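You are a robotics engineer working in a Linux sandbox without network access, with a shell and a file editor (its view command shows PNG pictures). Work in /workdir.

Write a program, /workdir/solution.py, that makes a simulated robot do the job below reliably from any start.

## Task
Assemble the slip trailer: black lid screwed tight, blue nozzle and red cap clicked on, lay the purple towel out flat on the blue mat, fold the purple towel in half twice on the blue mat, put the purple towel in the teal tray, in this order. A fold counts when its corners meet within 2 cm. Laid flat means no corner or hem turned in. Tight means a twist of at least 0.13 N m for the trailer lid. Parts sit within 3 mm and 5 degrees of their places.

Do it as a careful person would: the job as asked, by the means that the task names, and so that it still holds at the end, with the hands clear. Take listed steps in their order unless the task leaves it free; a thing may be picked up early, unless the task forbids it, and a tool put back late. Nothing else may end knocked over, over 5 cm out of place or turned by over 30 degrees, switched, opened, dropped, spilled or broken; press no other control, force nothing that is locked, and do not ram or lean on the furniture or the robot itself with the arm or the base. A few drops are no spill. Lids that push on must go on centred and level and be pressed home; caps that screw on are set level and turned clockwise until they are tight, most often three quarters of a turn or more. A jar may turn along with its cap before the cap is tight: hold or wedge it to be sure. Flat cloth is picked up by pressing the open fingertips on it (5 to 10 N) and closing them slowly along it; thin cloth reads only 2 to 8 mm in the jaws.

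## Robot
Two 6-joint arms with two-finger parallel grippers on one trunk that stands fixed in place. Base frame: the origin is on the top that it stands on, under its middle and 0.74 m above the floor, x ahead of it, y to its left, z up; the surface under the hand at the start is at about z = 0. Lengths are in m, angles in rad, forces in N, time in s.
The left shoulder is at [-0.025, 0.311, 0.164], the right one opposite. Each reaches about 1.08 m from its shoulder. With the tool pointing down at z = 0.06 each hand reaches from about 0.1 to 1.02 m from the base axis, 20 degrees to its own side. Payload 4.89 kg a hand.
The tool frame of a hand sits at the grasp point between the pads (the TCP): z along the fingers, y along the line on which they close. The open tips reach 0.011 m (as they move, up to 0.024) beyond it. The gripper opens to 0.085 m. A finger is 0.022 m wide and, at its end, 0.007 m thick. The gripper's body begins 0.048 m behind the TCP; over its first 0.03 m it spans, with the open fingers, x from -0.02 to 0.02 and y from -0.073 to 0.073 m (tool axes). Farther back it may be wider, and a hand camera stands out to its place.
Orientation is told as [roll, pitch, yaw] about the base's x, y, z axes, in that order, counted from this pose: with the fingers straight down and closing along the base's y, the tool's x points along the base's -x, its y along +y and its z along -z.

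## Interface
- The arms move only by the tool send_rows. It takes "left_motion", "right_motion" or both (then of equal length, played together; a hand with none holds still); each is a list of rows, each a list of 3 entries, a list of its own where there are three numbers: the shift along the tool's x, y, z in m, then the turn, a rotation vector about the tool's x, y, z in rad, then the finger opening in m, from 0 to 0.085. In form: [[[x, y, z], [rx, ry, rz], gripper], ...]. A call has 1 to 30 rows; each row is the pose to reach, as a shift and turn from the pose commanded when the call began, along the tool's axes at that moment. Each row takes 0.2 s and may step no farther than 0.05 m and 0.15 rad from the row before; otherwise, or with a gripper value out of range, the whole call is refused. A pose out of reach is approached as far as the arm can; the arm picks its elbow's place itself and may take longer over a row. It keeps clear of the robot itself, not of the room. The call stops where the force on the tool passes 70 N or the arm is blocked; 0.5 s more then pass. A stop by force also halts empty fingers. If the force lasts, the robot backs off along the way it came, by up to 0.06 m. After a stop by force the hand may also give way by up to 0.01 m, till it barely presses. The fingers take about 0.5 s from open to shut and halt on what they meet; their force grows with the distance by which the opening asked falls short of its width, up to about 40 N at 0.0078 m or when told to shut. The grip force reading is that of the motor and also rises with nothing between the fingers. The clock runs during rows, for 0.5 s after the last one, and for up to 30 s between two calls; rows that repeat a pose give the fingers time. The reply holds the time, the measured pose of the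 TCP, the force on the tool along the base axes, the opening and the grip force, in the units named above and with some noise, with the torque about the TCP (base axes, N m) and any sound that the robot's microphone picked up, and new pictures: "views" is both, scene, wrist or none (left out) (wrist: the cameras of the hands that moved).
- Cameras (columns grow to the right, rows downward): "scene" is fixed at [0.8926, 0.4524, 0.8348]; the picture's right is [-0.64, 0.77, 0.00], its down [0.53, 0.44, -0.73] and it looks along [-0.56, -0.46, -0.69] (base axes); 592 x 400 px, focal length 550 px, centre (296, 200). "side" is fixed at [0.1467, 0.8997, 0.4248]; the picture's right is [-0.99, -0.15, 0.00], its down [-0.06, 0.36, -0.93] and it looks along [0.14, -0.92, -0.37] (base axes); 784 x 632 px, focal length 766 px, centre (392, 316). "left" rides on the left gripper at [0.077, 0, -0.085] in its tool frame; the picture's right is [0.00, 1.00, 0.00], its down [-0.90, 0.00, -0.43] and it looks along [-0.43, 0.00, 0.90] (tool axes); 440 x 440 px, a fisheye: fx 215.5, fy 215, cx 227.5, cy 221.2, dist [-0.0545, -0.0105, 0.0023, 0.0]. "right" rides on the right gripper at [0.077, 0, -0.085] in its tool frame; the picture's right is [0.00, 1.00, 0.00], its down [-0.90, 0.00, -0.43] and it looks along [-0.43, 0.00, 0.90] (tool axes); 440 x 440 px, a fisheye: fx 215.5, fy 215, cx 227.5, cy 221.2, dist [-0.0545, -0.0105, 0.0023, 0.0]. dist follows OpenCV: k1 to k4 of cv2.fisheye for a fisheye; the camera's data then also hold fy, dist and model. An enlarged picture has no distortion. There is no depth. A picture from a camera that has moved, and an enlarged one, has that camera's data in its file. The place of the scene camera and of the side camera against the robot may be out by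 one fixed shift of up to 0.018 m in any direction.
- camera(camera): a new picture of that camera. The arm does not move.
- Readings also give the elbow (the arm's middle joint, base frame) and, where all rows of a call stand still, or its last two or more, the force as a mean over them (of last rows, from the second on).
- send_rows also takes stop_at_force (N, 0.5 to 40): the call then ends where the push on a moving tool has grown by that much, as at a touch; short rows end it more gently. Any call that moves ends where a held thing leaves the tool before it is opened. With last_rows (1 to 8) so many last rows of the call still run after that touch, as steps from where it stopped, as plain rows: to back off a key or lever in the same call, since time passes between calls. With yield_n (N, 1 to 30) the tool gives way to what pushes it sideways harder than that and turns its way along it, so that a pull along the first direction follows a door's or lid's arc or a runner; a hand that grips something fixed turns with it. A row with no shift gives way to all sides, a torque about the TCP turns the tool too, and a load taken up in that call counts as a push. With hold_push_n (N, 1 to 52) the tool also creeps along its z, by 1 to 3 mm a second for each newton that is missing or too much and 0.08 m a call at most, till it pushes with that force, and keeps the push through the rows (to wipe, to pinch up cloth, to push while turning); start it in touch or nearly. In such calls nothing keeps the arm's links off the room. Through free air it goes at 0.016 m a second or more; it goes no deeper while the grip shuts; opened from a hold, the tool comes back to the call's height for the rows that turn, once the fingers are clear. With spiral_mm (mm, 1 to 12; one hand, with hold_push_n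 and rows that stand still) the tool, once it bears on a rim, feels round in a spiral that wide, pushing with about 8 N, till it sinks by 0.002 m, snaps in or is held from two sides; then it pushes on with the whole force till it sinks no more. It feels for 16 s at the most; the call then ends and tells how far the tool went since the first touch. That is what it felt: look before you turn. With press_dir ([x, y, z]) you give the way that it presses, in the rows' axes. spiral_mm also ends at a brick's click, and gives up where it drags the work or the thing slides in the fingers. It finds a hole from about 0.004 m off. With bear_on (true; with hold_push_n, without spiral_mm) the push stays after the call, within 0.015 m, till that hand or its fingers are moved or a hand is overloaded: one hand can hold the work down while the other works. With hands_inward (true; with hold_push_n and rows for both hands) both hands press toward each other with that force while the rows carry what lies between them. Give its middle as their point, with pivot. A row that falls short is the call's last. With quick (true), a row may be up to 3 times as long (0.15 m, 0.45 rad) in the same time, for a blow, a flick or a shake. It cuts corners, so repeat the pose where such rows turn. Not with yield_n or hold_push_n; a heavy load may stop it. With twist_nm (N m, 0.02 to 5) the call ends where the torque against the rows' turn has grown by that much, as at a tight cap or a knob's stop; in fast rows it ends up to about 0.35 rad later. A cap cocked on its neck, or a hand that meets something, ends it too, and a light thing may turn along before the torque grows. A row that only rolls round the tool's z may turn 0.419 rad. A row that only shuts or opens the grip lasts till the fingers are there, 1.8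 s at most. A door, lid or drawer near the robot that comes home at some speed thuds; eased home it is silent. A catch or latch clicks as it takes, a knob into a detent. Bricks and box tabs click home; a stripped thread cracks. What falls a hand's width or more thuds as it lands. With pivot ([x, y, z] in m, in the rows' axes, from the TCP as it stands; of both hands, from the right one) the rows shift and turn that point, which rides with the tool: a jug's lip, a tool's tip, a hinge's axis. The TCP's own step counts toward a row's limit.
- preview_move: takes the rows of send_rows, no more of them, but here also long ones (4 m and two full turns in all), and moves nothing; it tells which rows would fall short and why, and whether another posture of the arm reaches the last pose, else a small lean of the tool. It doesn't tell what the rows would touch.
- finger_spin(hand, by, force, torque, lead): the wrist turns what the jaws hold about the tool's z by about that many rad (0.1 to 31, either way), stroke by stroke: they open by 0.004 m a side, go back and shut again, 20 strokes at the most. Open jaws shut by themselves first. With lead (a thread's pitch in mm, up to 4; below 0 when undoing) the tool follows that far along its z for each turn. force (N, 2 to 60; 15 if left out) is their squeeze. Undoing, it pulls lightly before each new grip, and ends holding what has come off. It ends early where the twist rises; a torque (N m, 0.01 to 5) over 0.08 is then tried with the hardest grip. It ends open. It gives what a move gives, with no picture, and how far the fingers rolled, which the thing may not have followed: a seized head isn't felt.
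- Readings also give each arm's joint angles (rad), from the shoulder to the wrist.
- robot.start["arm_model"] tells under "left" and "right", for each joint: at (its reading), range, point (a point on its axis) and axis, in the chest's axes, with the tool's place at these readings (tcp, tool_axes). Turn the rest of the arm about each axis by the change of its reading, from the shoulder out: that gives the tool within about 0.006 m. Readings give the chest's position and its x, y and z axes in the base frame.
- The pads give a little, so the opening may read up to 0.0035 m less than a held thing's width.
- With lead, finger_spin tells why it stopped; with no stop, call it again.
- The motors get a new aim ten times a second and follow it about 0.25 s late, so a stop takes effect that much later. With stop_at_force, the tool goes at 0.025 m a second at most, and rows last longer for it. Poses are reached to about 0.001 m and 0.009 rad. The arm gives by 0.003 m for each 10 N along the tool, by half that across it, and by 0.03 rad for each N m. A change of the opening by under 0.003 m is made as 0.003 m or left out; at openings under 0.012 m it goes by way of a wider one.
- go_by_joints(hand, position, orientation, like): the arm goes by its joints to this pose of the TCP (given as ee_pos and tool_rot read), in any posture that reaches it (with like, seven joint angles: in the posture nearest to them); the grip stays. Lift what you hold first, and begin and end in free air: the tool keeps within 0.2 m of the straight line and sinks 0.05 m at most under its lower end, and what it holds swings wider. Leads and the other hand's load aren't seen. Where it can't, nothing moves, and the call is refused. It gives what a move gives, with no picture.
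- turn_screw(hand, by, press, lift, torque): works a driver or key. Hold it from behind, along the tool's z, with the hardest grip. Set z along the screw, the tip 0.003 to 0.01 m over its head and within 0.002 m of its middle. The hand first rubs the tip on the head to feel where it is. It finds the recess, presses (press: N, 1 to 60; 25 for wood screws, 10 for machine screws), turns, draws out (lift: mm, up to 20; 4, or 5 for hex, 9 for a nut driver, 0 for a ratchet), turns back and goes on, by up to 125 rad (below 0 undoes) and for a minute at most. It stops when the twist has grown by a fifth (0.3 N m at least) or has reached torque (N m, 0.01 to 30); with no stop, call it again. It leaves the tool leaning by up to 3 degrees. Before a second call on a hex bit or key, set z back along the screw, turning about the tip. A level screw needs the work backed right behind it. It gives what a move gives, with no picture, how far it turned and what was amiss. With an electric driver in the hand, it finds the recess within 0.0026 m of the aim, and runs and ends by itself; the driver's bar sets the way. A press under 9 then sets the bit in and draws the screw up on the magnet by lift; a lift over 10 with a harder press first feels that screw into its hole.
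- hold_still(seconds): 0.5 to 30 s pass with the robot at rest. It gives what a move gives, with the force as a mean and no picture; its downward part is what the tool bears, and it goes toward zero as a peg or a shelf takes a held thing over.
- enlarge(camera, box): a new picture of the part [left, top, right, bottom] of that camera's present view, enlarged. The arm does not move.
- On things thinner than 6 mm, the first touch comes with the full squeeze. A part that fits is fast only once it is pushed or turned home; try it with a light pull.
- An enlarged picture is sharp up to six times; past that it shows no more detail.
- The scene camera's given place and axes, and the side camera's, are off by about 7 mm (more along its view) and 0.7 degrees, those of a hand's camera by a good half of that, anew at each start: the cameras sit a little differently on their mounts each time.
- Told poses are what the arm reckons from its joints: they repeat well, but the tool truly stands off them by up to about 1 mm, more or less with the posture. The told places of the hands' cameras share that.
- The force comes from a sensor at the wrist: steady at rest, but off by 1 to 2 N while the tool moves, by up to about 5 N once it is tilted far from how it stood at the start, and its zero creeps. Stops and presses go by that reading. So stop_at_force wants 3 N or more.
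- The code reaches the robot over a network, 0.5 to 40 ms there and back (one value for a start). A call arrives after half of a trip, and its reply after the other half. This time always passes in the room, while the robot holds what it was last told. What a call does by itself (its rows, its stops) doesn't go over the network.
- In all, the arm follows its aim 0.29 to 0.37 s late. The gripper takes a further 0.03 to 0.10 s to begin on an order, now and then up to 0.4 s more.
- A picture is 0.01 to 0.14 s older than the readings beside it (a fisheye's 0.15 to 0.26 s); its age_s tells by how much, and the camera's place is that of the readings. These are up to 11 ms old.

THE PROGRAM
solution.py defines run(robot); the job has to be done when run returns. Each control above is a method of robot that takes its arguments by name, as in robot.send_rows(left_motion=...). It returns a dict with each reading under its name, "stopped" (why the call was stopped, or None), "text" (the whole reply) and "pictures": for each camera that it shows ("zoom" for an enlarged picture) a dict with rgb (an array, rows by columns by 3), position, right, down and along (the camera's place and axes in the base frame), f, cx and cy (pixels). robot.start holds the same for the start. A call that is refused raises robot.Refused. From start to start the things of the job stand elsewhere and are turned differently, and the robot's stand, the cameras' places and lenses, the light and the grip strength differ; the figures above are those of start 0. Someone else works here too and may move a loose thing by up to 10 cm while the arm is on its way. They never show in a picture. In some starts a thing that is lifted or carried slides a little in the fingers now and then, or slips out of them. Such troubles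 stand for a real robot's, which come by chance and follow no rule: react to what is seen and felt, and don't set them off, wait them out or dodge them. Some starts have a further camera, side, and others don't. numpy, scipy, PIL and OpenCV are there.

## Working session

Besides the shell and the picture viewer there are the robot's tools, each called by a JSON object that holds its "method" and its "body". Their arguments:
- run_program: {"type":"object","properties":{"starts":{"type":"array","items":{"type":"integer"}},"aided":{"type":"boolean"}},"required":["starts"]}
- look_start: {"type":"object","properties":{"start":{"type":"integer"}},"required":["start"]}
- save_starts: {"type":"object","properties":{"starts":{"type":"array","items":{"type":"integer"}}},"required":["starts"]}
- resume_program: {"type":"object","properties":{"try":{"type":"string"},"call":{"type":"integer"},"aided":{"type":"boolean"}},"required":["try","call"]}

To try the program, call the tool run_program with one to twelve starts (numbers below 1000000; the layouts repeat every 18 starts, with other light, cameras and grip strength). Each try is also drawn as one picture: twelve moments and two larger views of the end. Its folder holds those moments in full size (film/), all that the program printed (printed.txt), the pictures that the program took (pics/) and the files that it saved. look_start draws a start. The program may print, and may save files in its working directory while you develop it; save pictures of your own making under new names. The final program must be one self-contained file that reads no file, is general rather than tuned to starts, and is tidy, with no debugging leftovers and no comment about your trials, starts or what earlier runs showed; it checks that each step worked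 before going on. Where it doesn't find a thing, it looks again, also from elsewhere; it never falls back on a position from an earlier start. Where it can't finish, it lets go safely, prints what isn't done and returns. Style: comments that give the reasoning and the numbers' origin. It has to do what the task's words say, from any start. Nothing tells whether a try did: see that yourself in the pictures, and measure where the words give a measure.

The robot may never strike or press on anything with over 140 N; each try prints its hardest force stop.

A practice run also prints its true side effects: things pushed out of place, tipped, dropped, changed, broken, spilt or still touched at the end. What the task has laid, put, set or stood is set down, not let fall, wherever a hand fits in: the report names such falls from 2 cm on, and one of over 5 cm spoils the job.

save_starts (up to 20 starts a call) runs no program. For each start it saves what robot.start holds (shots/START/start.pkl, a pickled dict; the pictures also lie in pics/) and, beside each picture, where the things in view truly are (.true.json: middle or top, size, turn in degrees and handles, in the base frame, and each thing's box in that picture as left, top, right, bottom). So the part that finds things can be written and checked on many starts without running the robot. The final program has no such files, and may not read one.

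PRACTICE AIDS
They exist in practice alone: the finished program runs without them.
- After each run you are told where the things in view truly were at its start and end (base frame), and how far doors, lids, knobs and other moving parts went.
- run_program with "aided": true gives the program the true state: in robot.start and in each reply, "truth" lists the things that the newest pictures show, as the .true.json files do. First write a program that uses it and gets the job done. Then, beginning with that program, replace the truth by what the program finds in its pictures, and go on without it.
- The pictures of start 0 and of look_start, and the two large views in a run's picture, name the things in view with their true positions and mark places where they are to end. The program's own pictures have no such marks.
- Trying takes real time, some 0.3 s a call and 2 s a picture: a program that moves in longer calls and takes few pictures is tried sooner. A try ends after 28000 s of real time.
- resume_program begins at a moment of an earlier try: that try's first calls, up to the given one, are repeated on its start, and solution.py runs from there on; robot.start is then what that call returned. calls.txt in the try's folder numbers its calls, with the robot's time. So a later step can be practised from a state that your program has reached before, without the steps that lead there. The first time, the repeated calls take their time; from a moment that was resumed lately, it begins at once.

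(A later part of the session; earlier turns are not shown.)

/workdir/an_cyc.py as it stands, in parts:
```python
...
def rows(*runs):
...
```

```bash
cd /workdir && cat fin/c_views.py fin/d_shapes.py
```

```text
# ---------------------------------------------------------------------------------------------
# Pictures
# ---------------------------------------------------------------------------------------------

CAMERA_PLACE = vec(0.077, 0, -0.085)  # in the tool frame, as told
CAMERA_AXES = np.array([[0, 1, 0], [-0.903, 0, -0.43], [-0.43, 0, 0.903]]).T


class View:
    """A picture and the camera that took it. `mount` is how far the camera truly sits off its
    told place: a shift and a rotation vector along its own axes."""

    def __init__(self, picture, mount=np.zeros(6)):
        self.picture = picture
        self.rgb = picture["rgb"]
        axes = np.array([picture["right"], picture["down"], picture["along"]], float).T
        self.position = picture["position"] + axes @ mount[:3]
        self.axes = axes @ turn(mount[3:])
        self.focal = vec(picture["f"], picture.get("fy", picture["f"]))
        self.middle = vec(picture["cx"], picture["cy"]) - 0.5  # told from the first pixel's edge
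        self.bend = picture["dist"] if picture.get("model") == "fisheye" else None

    def colours(self):
        """Red over green and blue over green, as logarithms, and the brightness. The two ratios
        hardly change with light and shadow; the 10 keeps the grain of dark pixels out of them."""
        soft = cv2.GaussianBlur(self.rgb.astype(np.float32), (0, 0), 0.8)
        red, green, blue = np.moveaxis(np.log(soft + 10), 2, 0)
        return red - green, blue - green, soft.max(axis=2)

    def ground(self):
        """For each pixel, the place on the table that lies behind it."""
        rows, columns = np.indices(self.rgb.shape[:2])
        return self.on_level(np.stack([columns, rows], -1))

    def looks_down_on(self, point):
        """Whether it is seen from within 50 degrees of above. Beyond, the table's sheen looks white."""
        return unit(self.position - point)[2] > math.cos(math.radians(50))

    def project(self, points):
        local = (points - self.position) @ self.axes
        if self.bend is None:
            return self.middle + self.focal * local[..., :2] / np.maximum(local[..., 2:], 1e-6)
        radius = norm(local[..., :2]) + 1e-12
        angle = np.arctan2(radius, local[..., 2])
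        bent = angle * (1 + sum(k * angle ** (2 * n + 2) for n, k in enumerate(self.bend)))
        return self.middle + self.focal * local[..., :2] * (bent / radius)[..., None]

    def on_level(self, pixels, height=0.0):
        """Where the rays through these pixels meet a level plane."""
        plane = (np.asarray(pixels, float) - self.middle) / self.focal
        if self.bend is not None:
            plane = cv2.fisheye.undistortPoints(
                plane.reshape(-1, 1, 2), np.eye(3), np.asarray(self.bend, float)).reshape(plane.shape)
        rays = np.concatenate([plane, np.ones_like(plane[..., :1])], -1) @ self.axes.T
        reach = (height - self.position[2]) / np.minimum(rays[..., 2:], -1e-3)
        return self.position + reach * rays


def grown(mask, pixels):
    return cv2.dilate(mask.astype(np.uint8), np.ones((2 * pixels + 1,) * 2, np.uint8)) > 0


def cleaned(mask, pixels=1):
    """The mask without what is thinner than 2 * pixels + 1."""
    return grown(~grown(~mask, pixels), pixels)


def crossings(score, near):
    """The places within the mask `near` where `score` passes zero, to a fraction of a pixel."""
    found = []
    for image, mask, order in ((score, near, [1, 0]), (score.T, near.T, [0, 1])):
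        rows, columns = np.nonzero((image[:-1] * image[1:] < 0) & mask[:-1] & mask[1:])
        before, after = image[rows, columns], image[rows + 1, columns]
        found.append(np.column_stack([rows + before / (before - after), columns])[:, order])
    return np.concatenate(found)


def sample(image, pixels):
    """The image's values at these places."""
    columns, rows = np.moveaxis(np.round(pixels).astype(int), -1, 0)
    return image[rows.clip(0, image.shape[0] - 1), columns.clip(0, image.shape[1] - 1)]


def thinned(points, count):
    return points[:: max(1, len(points) // count)]


def patches(mask, smallest=12):
    """The outer contours of the mask's patches, the largest first."""
    contours, _ = cv2.findContours(mask.astype(np.uint8), cv2.RETR_EXTERNAL, cv2.CHAIN_APPROX_NONE)
    contours = [c[:, 0] for c in contours if cv2.contourArea(c) >= smallest]
    return sorted(contours, key=cv2.contourArea, reverse=True)


# The two colour ratios of the things, as the hand cameras show them (red, blue):
#   table (0.1, -0.35)   mat (-0.35, 0.27)   towel (0.35, 0.5)   tray (-1.2, 0)
#   nozzle (-0.9, 0.55)   cap (1.4, -0.35)   bottle (0, -0.12)
# The limits below lie about halfway between a thing and what may be next to it.

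def is_table(view):
    red, blue, light = view.colours
    return (blue < -0.2) & (abs(red - 0.1) < 0.2) & (light > 50)


def is_mat(view):
    red, blue, light = view.colours
    return (red < -0.12) & (blue > 0.12) & (blue > -0.35 * red) & (light > 50)


def is_tray(view):
    red, blue, light = view.colours
    return (red < -0.35) & (abs(blue) < -0.25 * red) & (blue < 0.2) & (light > 30)


def is_towel(view):
    red, blue, light = view.colours
    return (red > 0.03) & (blue > 0.18) & (blue > 0.75 * red) & (light > 30)


def mat_rim(view):
    """Pixels where the mat borders on the bare table."""
    red, blue, _ = view.colours
    mat, table = cleaned(is_mat(view), 2), cleaned(is_table(view), 2)
    if not mat.any() or not table.any():
        return np.zeros((0, 2))
    tint = blue - red
    halfway = (np.median(tint[mat]) + np.median(tint[table])) / 2
    return thinned(crossings(tint - halfway, grown(mat, 3) & grown(table, 3)), 300)


def forgiving(misses, scale):
    """Misses for a least-squares fit in which those far above `scale` count for little."""
    return np.sign(misses) * scale * np.sqrt(np.log1p((misses / scale) ** 2))


def calibrate(views, mat):
    """The mount of a hand camera, and the mat, that best explain the mat's edges in all views.

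    The camera sits some 4 mm and 0.4 degrees off its told place, more than the lid's thread
    forgives. That error turns with the hand and the mat does not, which tells the two apart."""
    rims = [mat_rim(view) for view in views]
    start = np.concatenate([np.zeros(6), mat, [0]])
    # How far off each may be: the mount, the mat, and the pixels by which blur moves an edge.
    spread = vec(0.004, 0.004, 0.006, 0.007, 0.007, 0.007, 0.02, 0.02, 0.05, 0.02, 0.02, 0.5)

    def misses(values):
        parts = []
        for view, rim in zip(views, rims):
            view = View(view.picture, values[:6])
            points = view.on_level(rim)
            pixel = norm(points - view.position) ** 2 / view.position[2] / view.focal[0]
            parts.append(Rectangle(*values[6:11]).outside(points) / pixel + values[11])
        return np.concatenate(parts)

    values = start
    for scale in (8.0, 2.0, 0.6):
        values = least_squares(lambda v: np.append(forgiving(misses(v), scale), (v - start) / spread),
                               values, x_scale=spread).x
    return values[:6], Rectangle(*values[6:11]), np.median(abs(misses(values)))


class Eyes:
    """The two hand cameras. The fixed ones are too far away, and the arms hide much from them."""

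    def __init__(self, arms):
        self.arms = arms
        self.mount = {hand: np.zeros(6) for hand in HANDS}

    def wide(self, hand):
        self.arms.wait()  # a picture is up to 0.26 s older than the pose that comes with it
        return View(self.arms.robot.camera(camera=hand)["pictures"][hand], self.mount[hand])

    def close(self, hand, point, radius, wait=True):
        """An enlarged picture of what lies within `radius` of `point`."""
        if wait:
            self.arms.wait()
        pose = self.arms.pose(hand)
        right, below, along = (pose.R @ CAMERA_AXES).T
        lens = dict(self.arms.robot.start["pictures"][hand])
        lens.update(position=pose.p + pose.R @ CAMERA_PLACE, right=right, down=below, along=along)
        view = View(lens, self.mount[hand])
        size = view.rgb.shape[0]
        half = np.clip(view.focal[0] * math.atan(radius / norm(point - view.position)), 25, 110)
        u, v = np.clip(view.project(point), half, size - half)
        box = [int(round(edge)) for edge in (u - half, v - half, u + half, v + half)]
        reply = self.arms.robot.enlarge(camera=hand, box=box)
        return View(reply["pictures"]["zoom"], self.mount[hand])


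# ---------------------------------------------------------------------------------------------
# Seeing the parts of the trailer
# ---------------------------------------------------------------------------------------------

def filled(mask, view):
    """Highlights cut stripes up to 2 mm wide out of a glossy part's colour: close them."""
    return ~cleaned(~mask, max(1, round(0.0012 * view.focal[0] / view.position[2])))


def is_nozzle(view, mat):
    """On the table any blue will do; in front of the mat it has to be a deeper one."""
    red, blue, light = view.colours
    over_mat = mat.outside(view.ground) < 0.0015 + 2 * view.position[2] / view.focal[0]
    bare = over_mat & is_mat(view)
    mat_blue = np.median(blue[bare]) if bare.sum() > 5000 else 0.28
    mask = (blue > np.where(over_mat, mat_blue + 0.14, 0.12)) & (red < -0.4 * blue) & (light > 25)
    return filled(mask & ~is_tray(view), view)


def is_cap(view, mat):
    red, blue, _ = view.colours
    return filled((red > 0.45) & (blue < 0.55 * red), view)


def is_black(view, mat):
    light = view.colours[2]
    return light < 0.4 * np.percentile(light, 70)


def is_white(view, mat):
    red, blue, light = view.colours
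    table = is_table(view)
    table_blue = np.median(blue[table]) if table.any() else -0.35
    return cleaned((blue > 0.62 * table_blue) & (blue < 0.08) & (abs(red) < 0.12)
                   & (light > 0.6 * np.percentile(light, 70)), 2)


class Shape:
    """A round part. `profile` holds (height over its open end, radius) in mm, measured in
    enlarged pictures. `droops` tell how far its axis points down in each way that it can lie."""

    def __init__(self, name, colour, profile, droops=()):
        self.name, self.colour, self.droops = name, colour, droops
        self.heights, self.radii = np.array(profile).T / 1000
        self.length, self.radius = self.heights.max(), self.radii.max()

    def standing(self, x, y, floor=0.0):
        return Part(self, vec(x, y, floor), UP)

    def lying(self, x, y, yaw, droop, floor=0.0):
        """With its middle over (x, y) and its lowest point on the floor."""
        axis = math.cos(droop) * toward(yaw) - math.sin(droop) * UP
        lowest = (self.heights * axis[2] - self.radii * norm(flat(axis))).min()
        return Part(self, vec(x, y, floor - lowest) - flat(axis) * self.length / 2, axis)


BOTTLE = Shape("bottle", is_white, [(0, 25), (2, 26), (58, 26), (72, 14), (84, 14)])
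MOUTH = Shape("bottle's mouth", is_black, [(77, 10.7), (78, 10.7)])
SHOULDER_RING = Shape("bottle's shoulder", is_white, [(63, 21.5)])
LID = Shape("lid", is_black, [(0, 17.3), (15, 17.3), (16, 16.5), (16, 5), (23.5, 5), (25, 4)],
            droops=(0, 0.95))
NOZZLE = Shape("nozzle", is_nozzle, [(0, 8.3), (12, 8.2), (18, 3.3), (30, 3.3), (34, 1.3)],
               droops=(0.275,))
CAP = Shape("cap", is_cap, [(0, 6.85), (18.1, 6.85), (19.4, 6.3), (19.9, 5.1)], droops=(0,))

RING = np.linspace(0, 2 * math.pi, 48, endpoint=False)
COMPASS = np.array([toward(angle)[:2] for angle in np.radians(np.arange(0, 360, 1.5))]).T


class Part(namedtuple("Part", "shape base axis")):
    """A shape in a place: the middle of its open end, and its axis from there."""

    @property
    def centre(self):
        return self.base + self.axis * self.shape.length / 2

    @property
    def upright(self):
        return self.axis[2] > 0.95

    @property
    def floor(self):
        return self.rings()[..., 2].min()

    def rings(self):
        first = unit(np.cross(self.axis, X if abs(self.axis[0]) < 0.7 else Y))
        spokes = np.outer(np.cos(RING), first) + np.outer(np.sin(RING), np.cross(self.axis, first))
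        return (self.base + self.shape.heights[:, None, None] * self.axis
                + self.shape.radii[:, None, None] * spokes)

    def outside(self, view, pixels):
        """How far the pixels lie outside the part's outline in this view, in metres at the part.

        The outline is the union of the convex hulls of neighbouring rings, and the distance from
        a convex hull is the largest lead over it in any direction."""
        extent = (view.project(self.rings()) @ COMPASS).max(axis=1)
        hulls = np.maximum(extent[:-1], extent[1:])
        lead = ((pixels @ COMPASS)[:, None, :] - hulls).max(axis=2).min(axis=1)
        return lead * ((self.centre - view.position) @ view.axes[:, 2]) / view.focal[0]


def fit_outline(view, outline, make, guess, steps):
    """The part `make(*values)` whose outline fits these pixels best, and the mean miss."""
    outline = thinned(outline, 90).astype(float)

    def misses(values):
        # The last value widens the outline: a colour limit never falls just on the edge.
        return make(*values[:-1]).outside(view, outline) - values[-1]

    values, steps = vec(*guess, 0), vec(*steps, 0.001)
    for scale in (0.003, 0.0004):
        values = least_squares(lambda v: 1000 * np.append(forgiving(misses(v), scale), 3 * v[-1]),
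                               values, x_scale=steps, max_nfev=25).x
    return make(*values[:-1]), np.minimum(abs(misses(values)), 0.003).mean() + abs(values[-1]) / 3


def outlines(view, shape, mat, height):
    """The patches of the shape's colour and about its size, as (pixels, box at `height`)."""
    found = []
    longest = 1.3 * math.hypot(shape.length - shape.heights[0], 2 * shape.radius)
    for pixels in patches(shape.colour(view, mat)):
        box = Rectangle.around(view.on_level(pixels, height))
        if 1.3 * shape.radius < box.width and box.length < longest:
            found.append((pixels, box))
    return found


def fit_part(view, shape, pixels, box, floor=0.0):
    """How the part that shows in these pixels stands or lies, and the mean miss."""
    place = (box.x, box.y)
    fits = [fit_outline(view, pixels, lambda x, y: shape.standing(x, y, floor), place, (0.001,) * 2)]
    if fits[0][1] > 0.0003 or shape is not LID:
        fits += [fit_outline(view, pixels, lambda x, y, yaw: shape.lying(x, y, yaw, droop, floor),
                             (*place, box.yaw + k * math.pi / 2), (0.001, 0.001, 0.05))
                 for k in range(4) for droop in shape.droops]
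    return sorted(fits, key=lambda fit: fit[1])
```

```bash
cd /workdir && cat fin/e_table.py fin/f_parts.py; sed -n '1,/def workable/p' fin/g_trailer.py
```

```text
# ---------------------------------------------------------------------------------------------
# What stands on the table, and how much room it leaves the hand
# ---------------------------------------------------------------------------------------------

PARKED = {LEFT: Pose(vec(0.38, 0.55, 0.35), down()), RIGHT: Pose(vec(0.45, -0.5, 0.33), down())}
ROBOT_FEET = vec([0.02, 0, 0.05], [0.06, -0.42, 0.08], [0.06, 0.42, 0.08])  # x, y, radius
TRAY_SIZE, TRAY_HEIGHT, TRAY_FLOOR, HEAP_HEIGHT = (0.29, 0.23), 0.04, 0.004, 0.075


def hand_balls(gap):
    """Balls (x, y, z, radius) in the tool frame that cover fingers, links, body and camera.
    The first four are the fingertips."""
    tip, half = fingertip(gap), gap / 2
    balls = [(x, side * (half + 0.0035), tip - 0.004, 0.005) for x in (-0.007, 0.007) for side in (-1, 1)]
    for side in (-1, 1):
        balls += [(0, side * (half + 0.005), tip - 0.02, 0.011),
                  (0, side * (half + 0.014), tip - 0.042, 0.015),
                  (0, side * (0.047 + 0.12 * gap), -0.065, 0.019)]
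    balls += [(0, 0, z, 0.038) for z in (-0.11, -0.15, -0.19)]
    return np.array(balls + [(0, 0, -0.065, 0.022), (*CAMERA_PLACE, 0.024)])


class Table:
    """The things seen so far, and the ways of the right hand among them."""

    def __init__(self, arms, eyes):
        self.arms, self.eyes = arms, eyes
        self.mat = self.tray = None
        self.heap = np.zeros((0, 3))  # points on the towel's outline
        self.parts = {}  # shape -> Part, for those that stand or lie on the table
        self.trailer_top = BOTTLE.length

    @property
    def towel_origin(self):
        """The mat's middle, or as near it as leaves the left hand room in front of its base."""
        return vec(max(self.mat.x, 0.4), min(self.mat.y, 0.145), 0)

    def holds(self, point):
        """Whether a point is in the working area: the mat, and the table to its right."""
        return (0 < point[0] < self.mat.corner(1, 0)[0] + 0.1
                and -0.72 < point[1] < self.mat.corner(0, 1)[1] + 0.02
                and (norm(ROBOT_FEET[:, :2] - point[:2]) > ROBOT_FEET[:, 2] + 0.02).all())

    def floor_at(self, point):
        return TRAY_FLOOR if self.tray and self.tray.outside(point) < 0 else 0.0

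    def obstacles(self, without=None):
        """Upright cylinders (x, y, radius, top). Two huge ones stand for the crowded bench
        beyond the mat and for the laundry to its left."""
        far = 50.0
        found = [(x, y, radius, 0.1 if y else 1.0) for x, y, radius in ROBOT_FEET]
        found += [(self.mat.corner(1, 0)[0] + 0.1 + far, 0, far, 0.2),
                  (0.4, self.mat.corner(0, 1)[1] + 0.03 + far, far, 0.12)]
        found += [(x, y, 0.02, HEAP_HEIGHT) for x, y, _ in self.heap]
        if self.tray:
            found += [(*self.tray.corner(*side)[:2], 0.004, TRAY_HEIGHT)
                      for s in np.linspace(-1, 1, 30) for side in ((s, 1), (s, -1), (1, s), (-1, s))]
        for shape, part in self.parts.items():
            if shape is without:
                continue
            x, y, z = part.centre
            if shape is BOTTLE:
                found += [(x, y, 0.027, 0.066), (x, y, 0.018, 0.088), (x, y, 0.009, self.trailer_top)]
            else:
                found += [(x, y, max(shape.radius, shape.length / 2), z + shape.length / 2)]
        return np.array(found)

    @staticmethod
    def room(pose, gap, obstacles, hand=RIGHT):
        """The least distance of a hand and its wrist from anything; below zero if the pose
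        collides, or if the arm would be folded, stretched or twisted to near its limits."""
        joints = arm_joints(hand, pose)
        if (joints is None or not 0.45 < joints[2] < 2.72 or math.sin(joints[4]) < 0.45
                or abs(joints[5]) > ROLL_RANGE):
            return -1.0
        balls = hand_balls(gap)
        middles = np.vstack([pose.p + balls[:, :3] @ pose.R.T, arm_shape(hand, joints)[1]])
        radii = np.append(balls[:, 3], [0.065] * 3)
        beside = norm(middles[:, None, :2] - obstacles[:, :2]) - obstacles[:, 2]
        above = middles[:, None, 2] - obstacles[:, 3]
        nearest = np.hypot(np.maximum(beside, 0), np.maximum(above, 0)).min(axis=1)
        # The table cannot have been moved, so only the wrist keeps its distance from it.
        return min((nearest - radii).min(), (middles[-3:, 2] - radii[-3:]).min(),
                   (middles[4:, 2] - radii[4:]).min() + 0.02)

    def go(self, poses, gap=None, without=None, deeper=0.0):
        """Take the right hand to the first of these poses that it can get to, and return that.

        It goes as low as is safe, so that a part which slips out of the fingers falls little."""
        obstacles = self.obstacles(without)
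        for goal in itertools.islice(poses, 12):
            heights = []
            for height in (0.07, 0.12, 0.16, 0.2, 0.28):
                way = round_the_base(RIGHT, at_least(self.arms.pose(RIGHT), height), at_least(goal, height))
                if all(self.room(way(s), gap or 0.04, obstacles) > 0.02 for s in np.linspace(0, 1, 25)):
                    heights.append(height)
            for height in sorted({*heights[:1], *heights[-1:]}) or [0.28]:
                if self.arms.reaches(RIGHT, goal, height, deeper):
                    self.arms.travel(RIGHT, goal, gap, height)
                    return goal
        raise OutOfReach("the right hand finds no way there")

    def joint_travel(self, pose):
        now, then = arm_joints(RIGHT, self.arms.pose(RIGHT)), arm_joints(RIGHT, pose)
        return 0.0 if now is None else abs(then - now).max()

    def look_down(self, point, height=0.14, yaws=None, slant=0.0, gap=None):
        """Bring the right camera above `point`, or `slant` short of it, or as near as it can go."""
        outward, obstacles = unit(flat(point - SHOULDER)), self.obstacles()
        place = CAMERA_PLACE + CAMERA_AXES @ self.eyes.mount[RIGHT][:3]
        options = []
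        for yaw, aside, lift in itertools.product(yaws or np.radians(np.arange(0, 360, 20)),
                                                  (0, 0.04, 0.08, 0.12), (0, 0.05)):
            camera = flat(point) - slant * toward(yaw) + aside * outward
            pose = Pose(camera - flat(down(yaw) @ place) + (height + lift) * UP, down(yaw))
            if self.room(pose, gap or self.arms.opening[RIGHT], obstacles) > 0.012:
                options.append((60 * aside + 10 * lift + 0.3 * self.joint_travel(pose), pose))
        return self.go(best_first(options), gap)

    # -- finding things --

    def find_mat(self, hand):
        """Look at the table from high up, from another place each time, till the mat is seen."""
        for x, y in ((0.47, 0.1), (0.55, 0.2), (0.4, 0.0)):
            self.arms.travel(hand, Pose(vec(x, y, 0.36), down()), OPEN)
            view = self.eyes.wide(hand)
            for pixels in patches(cleaned(is_mat(view), 2), 5000)[:1]:
                box = Rectangle.around(view.on_level(pixels))
                if 0.3 < box.width and box.length < 0.8:
                    if abs(box.yaw) > math.pi / 4:  # its first side is to be the one along x
                        box = Rectangle(box.x, box.y, box.yaw % math.pi - math.pi / 2, box.width, box.length)
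                    self.mat = box
                    return view
        raise Trouble("the blue mat is not to be seen")

    def calibrate(self, hand, views):
        mount, mat, miss = calibrate(views, self.mat)
        if miss > 0.5:
            raise Trouble(f"the {hand} camera's views of the mat do not agree")
        self.eyes.mount[hand], self.mat = mount, mat

    def note_tray(self, view):
        for pixels in patches(cleaned(is_tray(view), 1), 2000):
            box = Rectangle.around(view.on_level(cv2.convexHull(pixels)[:, 0], TRAY_HEIGHT))
            if self.holds(box.centre) and norm(vec(box.length, box.width) - TRAY_SIZE) < 0.025:
                self.tray = box
                return True
        return False

    def note_heap(self, view):
        for pixels in patches(cleaned(is_towel(view), 1), 1000):
            points = view.on_level(thinned(pixels, 30), 0.02)
            if self.holds(points.mean(axis=0)):
                self.heap = np.vstack([points, (points + points.mean(axis=0)) / 2])
                return

    def sightings(self, view, shape):
        """Where this view shows something of the shape's colour and size."""
        boxes = [box for _, box in outlines(view, shape, self.mat, shape.length / 3 if shape is not BOTTLE else 0.045)]
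        bottle = self.parts.get(BOTTLE) if shape is not BOTTLE else None
        return [box.centre for box in boxes if self.holds(box.centre) and view.looks_down_on(box.centre)
                and not (bottle and bottle.outside(view, view.project(box.centre + shape.length / 3 * UP)[None])[0] < 0)]

    def note_things(self, view):
        """Note what a wide view shows to have been moved, which is by 0.1 m at the most."""
        self.note_tray(view)
        for shape, part in self.parts.items():
            places = [place for place in self.sightings(view, shape) if norm(flat(place - part.centre)) < 0.13]
            if len(places) == 1 and norm(flat(places[0] - part.centre)) > 0.015:
                self.parts[shape] = shape.standing(*places[0][:2])

    def search_views(self):
        """Views that between them cover the working area, the strip beside the mat first."""
        side = self.mat.corner(0, -1)[1]
        for x, y, yaw in ((0.42, side - 0.08, 0.0), (0.55, side - 0.12, 1.3), (0.36, side, -1.3),
                          (0.5, self.mat.y, 0.0), (0.5, -0.55, 0.0), (0.3, self.mat.y, 1.3)):
            try:
                self.go([Pose(vec(x, y, 0.3), down(yaw))], OPEN if self.arms.gap(RIGHT) < 0.005 else None)
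            except OutOfReach:
                continue
            yield self.eyes.wide(RIGHT)

    def places(self, shape):
        """Where a part may be: where it was last seen, then wherever a search turns it up."""
        if shape in self.parts:
            yield flat(self.parts[shape].centre)
        for view in self.search_views():
            self.note_things(view)
            yield from self.sightings(view, shape)


def best_first(options):
    return [pose for _, pose in sorted(options, key=lambda option: option[0])]


# ---------------------------------------------------------------------------------------------
# Finding and handling the loose parts
# ---------------------------------------------------------------------------------------------

# Where an upright part is gripped: the height of the fingertips over its foot, and its width there.
# The bottle is taken at the neck, or at the lid once that is on.
GRIP = {BOTTLE: (0.074, 0.035), LID: (0.003, 0.035), NOZZLE: (0.005, 0.0166), CAP: (0.008, 0.0137)}
PLAY = 0.016  # by which the fingers are wider than a part while they go down round it
COMPLIANCE = 0.00047  # m by which arm and pads give for each newton along the tool

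# Standing a part up: it is picked with the wrist leaning toward its closed end, and put down with
# the wrist leaning 70 degrees the other way, where the gripper's body is 12 mm from the table.
# That leaves it 12 to 19 degrees from upright, and it topples only from 35 degrees on.
PICK_LEAN = {LID: -0.14, NOZZLE: -0.30, CAP: -0.14}
PICK_STATION = {LID: 0.012, NOZZLE: 0.012, CAP: 0.015}  # of the pads' middle, from the open end
STAND_LEAN = math.radians(70)

YAWS = np.radians(np.arange(0, 360, 15))


def grip_pose(point, yaw, gaps, lean=0.0, roll=0.0, lowest=0.001):
    """The pose with `point` on the tool's axis and the fingertips' lowest corner at `lowest`."""
    R = leaning(toward(yaw), lean) @ leaning(left_of(toward(yaw)), roll) @ down(yaw)
    corner = min(fingertip(gap) * R[2, 2] - 0.011 * abs(R[2, 0]) - (gap / 2 + 0.007) * abs(R[2, 1])
                 for gap in gaps)
    return Pose(point + R[:, 2] * (lowest - corner - point[2]) / R[2, 2], R)


def gaps_for(shape):
    """The opening with which to go down round a part, and the one at which it is held."""
    return GRIP[shape][1] + PLAY, GRIP[shape][1]


def upright_grip(part, yaw, lean=0.0):
    height = part.base[2] + GRIP[part.shape][0]
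    return grip_pose(flat(part.base) + (height + 0.008) * UP, yaw, gaps_for(part.shape), lean,
                     lowest=height)


def stand_up_grips(part):
    """A part on its head can be taken from any side; it takes two turns to come upright."""
    shape = part.shape
    yaws = YAWS if part.axis[2] < -0.95 else [heading(-part.axis)]
    lean = PICK_LEAN[shape] if part.axis[2] > -0.5 else -0.3
    return [grip_pose(part.base + PICK_STATION[shape] * part.axis, yaw, gaps_for(shape), lean,
                      lowest=part.floor + 0.001) for yaw in yaws]


class Handler:
    """The right hand's work with loose parts."""

    def __init__(self, table):
        self.table, self.arms, self.eyes = table, table.arms, table.eyes
        self.held = None  # (part, pose of the hand), both as they were at the pick

    # -- looking --

    def examine(self, shape, point):
        """A close look at what may be the part; None if it is not."""
        table = self.table
        for _ in range(3):
            table.look_down(point, gap=OPEN)
            table.note_things(self.eyes.wide(RIGHT))
            part = self.fit(shape, point)
            if part:
                return self.orient_cap(part) if shape is CAP and part.upright else part
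            if shape not in table.parts or norm(flat(table.parts[shape].centre - point)) < 0.015:
                return None
            point = flat(table.parts[shape].centre)  # it has been moved meanwhile
        return None

    def fit(self, shape, point):
        view = self.eyes.close(RIGHT, flat(point) + 0.01 * UP, 0.045, wait=False)
        fits = [fit_part(view, shape, pixels, box, self.table.floor_at(box.centre))[0]
                for pixels, box in outlines(view, shape, self.table.mat, 0.01)]
        part, miss = min(fits, key=lambda fit: fit[1], default=(None, 1))
        say('fit', shape.name, part and (part.centre, part.axis), miss)
        # The right shape misses by about 0.2 mm, a wrong one by 1.5 mm or more.
        return part if miss < 0.0008 else None

    def orient_cap(self, cap):
        """A standing cap has the same outline either way up, but its open end shows a dark hole."""
        view = self.eyes.close(RIGHT, cap.centre, 0.03, wait=False)
        top = Part(CAP, cap.base + CAP.length * UP, -UP)
        rim = top.rings()[0] - top.base
        inner, outer = (np.median(sample(view.colours[2], view.project(top.base + share * rim)))
                        for share in (0.15, 0.78))
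        return top if inner < 0.6 * outer else cap

    def find(self, shape):
        """The loose part, from a close look at each place where it may be."""
        for point in self.table.places(shape):
            try:
                part = self.examine(shape, point)
            except OutOfReach:
                continue
            if part:
                self.table.parts[shape] = part
                return part
        raise Trouble(f"the {shape.name} is nowhere to be seen")

    # -- picking up and putting down --

    def pick(self, part, grips, gap=None):
        """Close on the part in the first of these poses that the arm can take."""
        arms, (wide, width) = self.arms, gaps_for(part.shape)
        gap = gap or wide
        hover = self.table.go((raised(grip, 0.03) for grip in grips), gap, part.shape, deeper=0.03)
        arms.settle(RIGHT, hover, 0.001)
        if arms.touch(RIGHT, arms.pose(RIGHT).p[2] - hover.p[2] + 0.027, force=5):
            raise Trouble(f"the fingers met something on the way down to the {part.shape.name}")
        arms.settle(RIGHT, raised(hover, -0.03))
        self.close(part.shape, gap)
        self.held = part, arms.pose(RIGHT)
        self.table.parts.pop(part.shape, None)

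    def close(self, shape, gap):
        """In small steps, so that the pads do not flick a light part away."""
        width = GRIP[shape][1]
        self.arms.grip([RIGHT], *np.arange(gap - 0.004, width - 0.004, -0.0032), 0, 0)
        if not 0.7 * width < self.arms.gap(RIGHT) < width + 0.01:
            raise Trouble(f"the fingers missed the {shape.name}")

    def unload(self):
        """Take the push off before the fingers open, or the hand would lurch down."""
        for _ in range(3):
            if self.arms.load(RIGHT) < 2.5:
                return
            self.arms.shift([RIGHT], COMPLIANCE * (self.arms.load(RIGHT) - 1) * UP, seconds=0.4)

    def let_go(self):
        self.unload()
        gaps = self.arms.gap(RIGHT) + vec(0.003, 0.006, 0.01, PLAY, PLAY)
        self.arms.grip([RIGHT], *np.minimum(gaps, OPEN))
        self.held = None

    def withdraw(self):
        self.arms.move({RIGHT: raised(backed(self.arms.pose(RIGHT), 0.045), 0.005)}, seconds=1.0)

    def put_down(self, options):
        """Set the held part on the table in the first (pose, part there) that can be reached."""
        arms, hovers = self.arms, [raised(pose, 0.025) for pose, _ in options]
        hover = self.table.go(hovers, deeper=0.02)
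        there = next(there for (_, there), other in zip(options, hovers) if other is hover)
        arms.touch(RIGHT, 0.034, step=0.002)
        self.table.parts[there.shape] = there
        self.let_go()
        self.withdraw()

    def spots(self, near, obstacles):
        """Places with room all round for the upright hand, the nearest to `near` first."""
        grid = [vec(x, y, 0) for x in np.arange(0.3, 0.62, 0.04) for y in np.arange(-0.3, 0.2, 0.04)]
        free = [spot for spot in grid if norm(flat(spot - SHOULDER)) > 0.33
                and abs(self.table.mat.outside(spot)) > 0.025 and not self.table.floor_at(spot)
                and (norm(obstacles[:, :2] - spot[:2]) - obstacles[:, 2]).min() > 0.09]
        return sorted(free, key=lambda spot: norm(spot - flat(near)))

    def effort(self, grip, pose):
        """A measure of the way from one pose to another, to choose the shortest."""
        return abs(arm_joints(RIGHT, pose) - arm_joints(RIGHT, grip)).max() + 3 * norm(pose.p - grip.p)

    def roomy_grips(self, part, grips, margin, obstacles=None):
        """Those of the grips that leave the hand this margin, the roomy and near ones first."""
        table = self.table
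        obstacles = table.obstacles(part.shape) if obstacles is None else obstacles
        rooms = [table.room(grip, gaps_for(part.shape)[0], obstacles) for grip in grips]
        return best_first([(0.2 * table.joint_travel(grip) - 100 * min(room, 0.03), grip)
                           for room, grip in zip(rooms, grips) if room > margin])

    def stand_up(self, part):
        table, shape = self.table, part.shape
        obstacles, gaps = table.obstacles(shape), gaps_for(shape)
        self.pick(part, self.roomy_grips(part, stand_up_grips(part), 0.012))
        options = []
        for spot, yaw in itertools.product(self.spots(part.centre, obstacles), YAWS):
            pose = grip_pose(spot + 0.011 * UP, yaw, gaps, STAND_LEAN)
            if table.room(pose, gaps[0], obstacles) > 0.025:
                there = shape.standing(*(pose.p + pose.R[:, 2] * fingertip(gaps[1]))[:2])
                options.append((self.effort(self.held[1], pose), (pose, there)))
        self.put_down(best_first(options))

    def pick_anyhow(self, part):
        """Pick a part where the hand is cramped, in a grip that only has to carry it."""
        shape, options = part.shape, []
        obstacles, (wide, width) = self.table.obstacles(shape), gaps_for(shape)
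        leans = (0, -0.3, 0.3, -0.55, 0.55)
        if abs(part.axis[2]) > 0.95:
            standing = shape.standing(*part.base[:2], part.floor)
            grips = [(abs(lean), upright_grip(standing, yaw, lean), wide) for yaw in YAWS for lean in leans]
        else:
            # Gripped askew, a round part turns in between the pads by itself.
            grips, thick = [], shape.heights[1]
            for end, skew, lean, roll in itertools.product((0, math.pi), (0, -0.3, 0.3, -0.55, 0.55),
                                                           leans, (0, -0.15, 0.15)):
                yaw = heading(part.axis) + end + skew
                gap = width + 0.012 + thick * abs(math.sin(skew))
                point = part.base + thick / 2 * part.axis - 0.01 * lean * toward(yaw)
                grips.append((abs(lean) + 1.5 * abs(skew) + 3 * abs(roll),
                              grip_pose(point, yaw, (gap, width), lean, roll, part.floor + 0.001), gap))
        for cost, pose, gap in grips:
            room = self.table.room(pose, gap, obstacles)
            if room > 0.002:
                cost += 0.03 * self.table.joint_travel(pose) - 50 * min(room, 0.015)
                options.append((cost, (pose, gap)))
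        for grip, gap in best_first(options)[:30]:
            with contextlib.suppress(OutOfReach):
                square = unit(part.axis - (part.axis @ grip.R[:, 1]) * flat(grip.R[:, 1]))
                return self.pick(Part(shape, part.centre - square * shape.length / 2, square), [grip], gap)
        raise Trouble(f"the {shape.name} lies where the hand cannot get at it")

    def set_aside(self):
        """Put the held part down as it was taken, at a place where the hand has room."""
        table, (part, grip) = self.table, self.held
        obstacles, options = table.obstacles(), []
        foot = flat(part.centre) + part.floor * UP
        for spot, yaw in itertools.product(self.spots(self.arms.pose(RIGHT).p, obstacles)[:25], YAWS):
            spin = turn(yaw * UP)
            pose = Pose(spot + spin @ (grip.p - foot), spin @ grip.R)
            there = Part(part.shape, spot + spin @ (part.base - foot), spin @ part.axis)
            if table.room(pose, gaps_for(part.shape)[0], obstacles) > 0.02 and (
                    abs(part.axis[2]) > 0.95 or self.roomy_grips(there, stand_up_grips(there), 0.025, obstacles)):
                options.append((self.effort(grip, pose), (pose, there)))
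        self.put_down(best_first(options))

    def take_upright(self, shape):
        """Get the part into the upright hand, open end down."""
        for _ in range(6):
            part = self.find(shape)
            try:
                if part.upright:
                    return self.pick(part, self.roomy_grips(part, [upright_grip(part, yaw) for yaw in YAWS], 0.008))
                self.stand_up(part)
            except OutOfReach:
                if not self.held:
                    self.pick_anyhow(part)
                self.set_aside()
        raise Trouble(f"the {shape.name} will not stand up")

    def free_hand(self):
        """After a mishap: set down what the fingers still hold, and take them clear."""
        self.arms.wait()
        if self.held and self.arms.gap(RIGHT) > 0.005:
            if self.held[0].shape is not BOTTLE:
                return self.set_aside()
            self.arms.touch(RIGHT, 0.012, step=0.002)
        self.let_go()
        self.withdraw()


# ---------------------------------------------------------------------------------------------
# Assembling the slip trailer
# ---------------------------------------------------------------------------------------------

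# Heights of each part's open end over the table: level with the top of what it goes onto, and home.
MEETS = {LID: 0.084, NOZZLE: 0.095, CAP: 0.120}
HOME = {LID: 0.070, NOZZLE: 0.086, CAP: 0.104}
ON_THREAD = 0.075  # the lid when it rests on the thread, 10.4 rad from tight at a pitch of 3 mm
STROKE = 5.7  # of the wrist, within its range
HELD_STROKE = 1.1  # beside the left hand, where the two stay 10 mm apart
HOLD_LEAN = 0.9  # of the left hand: its body is then under the right one's, its camera off the table
TIGHT = 0.2  # N m: the 0.13 asked for, and a margin for the reading's noise
TOWEL_ROOM = 0.266  # that hand goes 0.215 m right of the towel's origin; it and the cap are 0.047 m thick
LID_PUSH, SNAP_PUSH = 12, 17  # N. A weak grip of 24 N lets a part slide from about 18 N on.


class Assembly(Handler):
    def __init__(self, table):
        super().__init__(table)
        self.lid_on = False
        self.tried = None  # the part last pushed on, which a failed try may have left there

    # -- the bottle --

    def find_bottle(self):
        """The bottle's axis to a few tenths of a millimetre, from straight above its dark mouth or
        its lid: seen from there, an error in height makes none in place."""
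        table = self.table
        shape, floor = (LID, HOME[LID]) if self.lid_on else (MOUTH, 0.0)
        for point in table.places(BOTTLE):
            for _ in range(4):
                table.look_down(point, table.trailer_top + 0.055)
                view = self.eyes.close(RIGHT, point + 0.08 * UP, 0.04)
                fits = [fit_outline(view, pixels, lambda x, y: shape.standing(x, y, floor), box[:2], (0.001,) * 2)
                        for pixels, box in outlines(view, shape, table.mat, 0.08)]
                part, miss = min(fits, key=lambda fit: fit[1], default=(None, 1))
                say('bottle', part and part.base, miss, 'nadir', view.position)
                # A dark disc is the bottle's top only if its white shoulder shows round it.
                found = miss < 0.0012 and sample(is_white(view, table.mat), view.project(
                    SHOULDER_RING.standing(*part.base[:2]).rings())).mean() > 0.35
                seen = [flat(part.base)] if found else table.sightings(self.eyes.wide(RIGHT), BOTTLE)
                if not seen:
                    break
                last, point = point, min(seen, key=lambda place: norm(place - point))
                table.parts[BOTTLE] = BOTTLE.standing(*point[:2])
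                if found and norm(point - last) < 0.006:
                    return point
        raise Trouble("the bottle is nowhere to be seen")

    def workable(self, point, margin=0.004):
```

```bash
cd /workdir && python3 an_cyc.py 076 077 | cut -c1-190
```

```text
90.0 0.2 t1 st16.0,17.0 i0123 o0.97 k17 |g47,47 s13 ov-7,-5 |11,16,-1/-4,-6,-2=17 |7,11,-7/0,-2,4=18 L172 
91.0 0.2 t1 st16.0,17.4 i0123 o0.98 k12 |g44,44 s10 ov-6,1 |9,15,-3/1,-3,1=18 |7,13,-6/1,-1,2=19 L167 
92.0 0.25 t1 st15.4,18.0 i0123 o0.98 k16 |g48,44 s11 ov8,5 |11,13,-2/6,4,-3=17 |8,11,-4/4,0,0=16 L176 
93.0 0.12 t1 st15.0,18.5 i0123 o0.99 k17 |g44,44 s12 ov-5,-2 |10,15,0/-1,-5,-2=16 |5,9,-8/1,3,4=17 L177 
94.0 0.25 t1 st15.0,19.0 i0123 o0.97 k14 |g45,45 s12 ov7,4 |12,11,-2/4,4,-1=15 |10,12,-7/4,3,3=18 L173 
96.0 0.2 t1 st16.4,18.0 i0123 o0.97 k18 |g48,48 s14 ov-8,-2 |12,16,-1/0,-6,0=18 |8,13,-5/-1,-3,1=18 L168 
97.0 0.25 t1 st15.0,21.4 i0123 o0.99 k17 |g43,43 s14 ov8,7 |13,10,-4/8,11,4=17 |11,8,-11/5,8,6=23 L173 
98.0 0.2 t1 st13.0,16.4 i0123 o0.97 k16 |g43,49 s18 ov4,-4 |17,13,3/-4,0,-8=17 |16,12,-1/-6,1,2=18 L176 
99.0 0.25 t1 st18.0,20.4 i0123 o0.99 k20 |g45,45 s18 ov-6,-5 |17,2,-1/-5,0,3=20 |13,-6,-10/-5,2,2=24 L173 
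100.0 0.25 t1 st14.4,17.4 i0123 o0.97 k16 |g49,49 s14 ov-12,-5 |12,15,0/-4,-6,-1=16 |8,8,-10/0,2,4=18 L168 
105.0 0.25 t1 st16.4,20.4 i0123 o0.99 k14 |g48,48 s12 ov5,5 |10,10,-7/6,7,4=17 |15,17,-4/-1,-6,-3=21 L176 
108.0 57,0,6,0.12 t1 st15.4,20.0 i0123 o0.99 k18 |g43,43 s14 ov-4,5 |13,13,-3/6,9,10=16 |11,6,-9/3,8,9=21 L177 end@172 again
108.1 40,0,6,0.12 t1 st16.4,19.5 i2301 o0.99 k9 |g43,43 s8 ov3,1 |9,12,-4/1,3,-1=16 |6,7,-12/1,4,0=20 L177 end@337 again
108.2 40,0.4,0,0.12 t4 L177 flat@453 no corner of the towel was found
109.0 75,0,6,0.12 t1 st15.0,17.4 i0123 o0.99 k13 |g44,44 s10 ov-9,-6 |8,13,-2/-5,-7,-1=16 |9,14,-3/-2,-2,7=19 L172 end@171 again
109.1 57,0,6,0.18 t2 L168 flat@246 the left hand has no hold of the towel
109.2 75,0,0,0.12 t2 st15.0,17.4 i2301 o0.97 k9 |g44,44 s10 ov-2,-3 |11,15,0/-3,-7,-2=17 |11,17,0/-8,-6,-1=18 L172 
110.0 57,0.4,0,0.18 t1 st15.4,19.5 i0123 o0.98 k14 |g44,44 s10 ov-3,5 |9,13,-3/6,5,8=16 |5,9,-10/6,7,9=19 L172 end@173 again
110.1 57,0,6,0.12 t0 L187 flat@193 the right hand has no hold of the towel
110.2 40,0,6,0.18 t2 st13.0,19.5 i0123 o1.00 k16 |g44,44 s10 ov5,8 |11,14,1/8,10,2=17 |7,13,-6/4,5,4=19 L172 
111.0 57,0.4,6,0.18 t1 st16.4,18.5 i0123 o0.98 k14 |g45,45 s10 ov-9,-3 |10,14,-4/-2,-7,0=19 |5,7,-13/3,5,14=22 L168 end@173 again
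111.1 75,0.4,6,0.18 t0 flat@189 the right hand has no hold of the towel
111.2 75,0.4,0,0.12 t2 flat@281 a corner of the towel is not where it should be
112.0 57,0.4,0,0.18 t1 st13.0,None i0123 o0.99 k13 |g44,44 s12 ov-4,-3 |11,14,0/-3,0,-1=14 L172 tray@153 a move ended early (stopped in row 20 (right hand): the held thing left the tool; the
112.1 75,0,6,0.12 t0 flat@164 the towel lies where the hand cannot get at it
113.0 40,0,6,0.12 t1 st16.4,20.0 i0123 o0.98 k11 |g44,44 s10 ov-7,-2 |8,15,-2/-1,-5,1=18 |4,7,-14/3,2,4=21 L173 end@171 again
113.1 75,0,6,0.18 t1 st17.0,18.5 i2301 o0.97 k8 |g44,48 s9 ov-5,-5 |7,16,-1/-5,-5,-1=17 |3,12,-7/2,3,11=21 L161 end@362 again
113.2 75,0,6,0.12 t0 L162 flat@380 the right hand has no hold of the towel
114.0 75,0,0,0.12 t1 st17.0,18.0 i0123 o0.99 k17 |g44,44 s10 ov-5,-2 |10,19,2/-1,-4,-5=19 |7,18,0/-1,-7,-5=19 L168 end@171 again
114.1 57,0.4,6,0.12 t1 st14.4,20.4 i2301 o0.98 k9 |g160 s8 ov6,5 |5,11,-3/4,8,3=15 |6,10,-10/3,11,11=19 L168 end@364 again
114.2 40,0,0,0.18 t1 st16.0,21.4 i0123 o0.96 k7 |g44,44 s10 ov-5,-1 |9,17,2/-1,1,1=17 |4,9,-11/3,4,4=20 L172 
115.0 75,0.4,0,0.12 t1 st17.0,19.0 i0123 o0.99 k15 |g44,40 s10 ov-2,-1 |11,16,-1/0,-4,-2=17 |12,16,-2/-7,-4,4=19 L168 end@172 again
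115.1 40,0,6,0.18 t0 L156 flat@190 the right hand has no hold of the towel
115.2 75,0,0,0.12 t2 flat@252 a move ended early (stopped in row 10 (left hand): the held thing left the tool; the commanded pose is now the measured one)
116.0 75,0,0,0.18 t1 st16.0,17.0 i0123 o0.99 k13 |g39,39 s13 ov-6,-2 |13,15,-2/-2,-3,-4=17 |11,14,-4/-2,1,3=17 L165 end@172 again
116.1 75,0,0,0.12 t0 L140 flat@190 the right hand has no hold of the towel
116.2 75,0.4,6,0.18 t3 flat@297 a move ended early (stopped in row 10 (left hand): the held thing left the tool; the commanded pose is now the measured one)
117.0 57,0,6,0.12 t1 st16.4,21.4 i0123 o0.98 k17 |g42,42 s12 ov-2,-2 |12,16,0/-1,-7,-3=17 |7,12,-8/3,1,3=20 L171 end@171 again
117.1 75,0.4,6,0.18 t3 st15.0,None i2301 o0.97 k8 |g133 s9 ov-5,-6 |8,15,0/-5,-5,-3=16 |37,40,26/0,11,14=42 L141 tray@378 the towel does not lie within the tray
117.2 40,0.4,0,0.12 t2 L171 flat@453 the left hand has no hold of the towel
118.0 75,0.4,6,0.18 t1 st15.4,17.4 i0123 o0.98 k14 |g44,44 s10 ov-11,1 |9,15,0/1,-6,2=17 |10,16,-3/-6,-5,10=24 L167 end@173 again
118.1 57,0.4,6,0.18 t3 st16.4,22.0 i2301 o0.98 k6 |g156 s8 ov4,10 |6,9,-5/11,14,10=17 |6,8,-13/1,10,11=22 L165 end@376 again
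118.2 75,0.4,0,0.18 t3 st16.0,18.5 i0123 o1.00 k4 |g165 s9 ov1,-2 |8,15,-1/-1,0,-12=20 |10,16,-2/-5,-9,-4=19 L167 
119.0 40,0.4,0,0.18 t1 st15.4,21.0 i0123 o0.98 k11 |g43,43 s12 ov7,5 |12,14,-3/5,8,5=17 |5,6,-16/12,16,15=22 L171 end@189 again
119.1 57,0.4,0,0.12 t2 L165 flat@297 a corner of the towel is not where it should be
119.2 75,0,0,0.18 t1 flat@348 a corner of the towel is not where it should be
```

```bash
cd /workdir && cat > /tmp/a.py <<'E'
import re,sys
from an_cyc import *
for R in rows('070','071','072','076','077','081'):
    L=R['log']; m=list(re.finditer(r'PINCH \[\(([\d.]+), ([\d.]+)\)\]\n(?:(?!PINCH).*\n)*?LIFTED ([\d.]+) ([\d.]+)',L))
    if m and 'f2' in R:
        m=m[-1]; print(R['run'],R['cycle'],m[1],m[3],m[4],'f2 %.0f'%R['f2x'],'tray %.0f'%R.get('trayx',-1),R.get('err','')[:40] if 'again' not in R.get('err','') else '')
E
./py /tmp/a.py | awk '{printf "%s ", $0; if (NR%2==0) print ""; else printf " || "}' | sed 's/_start/_/g'
```

```text
070_62 0 0.0196 0.0191 3.2 f2 20 tray 21   || 070_63 0 0.0203 0.0191 2.6 f2 18 tray 16  
070_64 0 0.0208 0.02 1.7 f2 19 tray 19   || 070_66 0 0.0167 0.0167 6.3 f2 16 tray 18  
070_67 0 0.0176 0.0168 5.0 f2 18 tray 19   || 070_68 0 0.0199 0.0191 2.0 f2 21 tray 21  
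070_69 0 0.0175 0.0173 5.9 f2 18 tray 19   || 070_70 0 0.018 0.0175 9.0 f2 15 tray -1 tray@174 a move ended early (stopped in  
070_71 0 0.0176 0.0168 5.1 f2 19 tray 18   || 070_72 0 0.0212 0.02 3.9 f2 17 tray 19  
070_73 0 0.0191 0.0187 3.6 f2 16 tray 20   || 076_90 0 0.0183 0.0172 3.7 f2 17 tray 18  
076_91 0 0.0185 0.0167 5.0 f2 18 tray 19   || 076_92 0 0.0185 0.0176 5.1 f2 17 tray 16  
076_93 0 0.0184 0.0177 6.2 f2 16 tray 17   || 076_94 0 0.0176 0.0173 6.6 f2 15 tray 18  
076_96 0 0.0183 0.0168 5.4 f2 18 tray 18   || 076_97 0 0.0181 0.0173 3.8 f2 17 tray 23  
076_98 0 0.0187 0.0176 5.9 f2 17 tray 18   || 076_99 0 0.0189 0.0173 6.8 f2 20 tray 24  
076_100 0 0.0178 0.0168 5.6 f2 16 tray 18   || 076_105 0 0.0188 0.0176 5.7 f2 17 tray 21  
077_108 0 0.018 0.0177 6.1 f2 16 tray 21   || 077_108 1 0.0183 0.0177 6.4 f2 16 tray 20  
077_109 0 0.0188 0.0172 4.8 f2 16 tray 19   || 077_109 2 0.0188 0.0172 5.0 f2 17 tray 18  
077_110 0 0.0179 0.0172 6.8 f2 16 tray 19   || 077_110 2 0.0185 0.0172 7.0 f2 17 tray 19  
077_111 0 0.0179 0.0168 5.1 f2 19 tray 22   || 077_112 0 0.0179 0.0172 8.5 f2 14 tray -1 tray@153 a move ended early (stopped in  
077_113 0 0.0184 0.0173 6.1 f2 18 tray 21   || 077_113 1 0.0189 0.0179 6.5 f2 17 tray 21  
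077_114 0 0.0176 0.0168 6.1 f2 19 tray 19   || 077_114 1 0.0164 0.0168 5.3 f2 15 tray 19  
077_114 2 0.0176 0.0172 9.0 f2 17 tray 20   || 077_115 0 0.018 0.0168 4.7 f2 17 tray 19  
077_116 0 0.0171 0.0165 6.7 f2 17 tray 17   || 077_117 0 0.0175 0.0171 6.7 f2 17 tray 20  
077_117 1 0.0171 0.0152 8.6 f2 16 tray 42 tray@378 the towel does not lie within t  || 077_118 0 0.018 0.0167 5.4 f2 17 tray 24  
077_118 1 0.0176 0.0172 5.4 f2 17 tray 22   || 077_118 2 0.0176 0.0167 5.3 f2 20 tray 19  
077_119 0 0.0177 0.0171 6.0 f2 17 tray 22   || 081_120 0 0.0136 0.0127 32.9 f2 20 tray 18  
081_121 0 0.0137 0.0133 30.5 f2 17 tray 18   || 081_122 0 0.014 0.0137 35.4 f2 16 tray 62  
081_123 0 0.0128 0.0123 32.9 f2 16 tray 24   || 081_124 0 0.0132 0.0124 38.9 f2 18 tray 19  
081_125 0 0.0128 0.0119 34.8 f2 15 tray 23   || 081_126 0 0.016 0.0147 18.7 f2 17 tray 20  
081_127 0 0.0124 0.012 39.0 f2 19 tray 19   || 081_128 0 0.0132 0.0127 36.4 f2 14 tray 98  
081_129 0 0.0148 0.014 19.0 f2 15 tray 17   || 081_130 0 0.0151 0.0139 24.6 f2 15 tray 63  
081_131 0 0.0132 0.0128 35.4 f2 16 tray 93   || 
```

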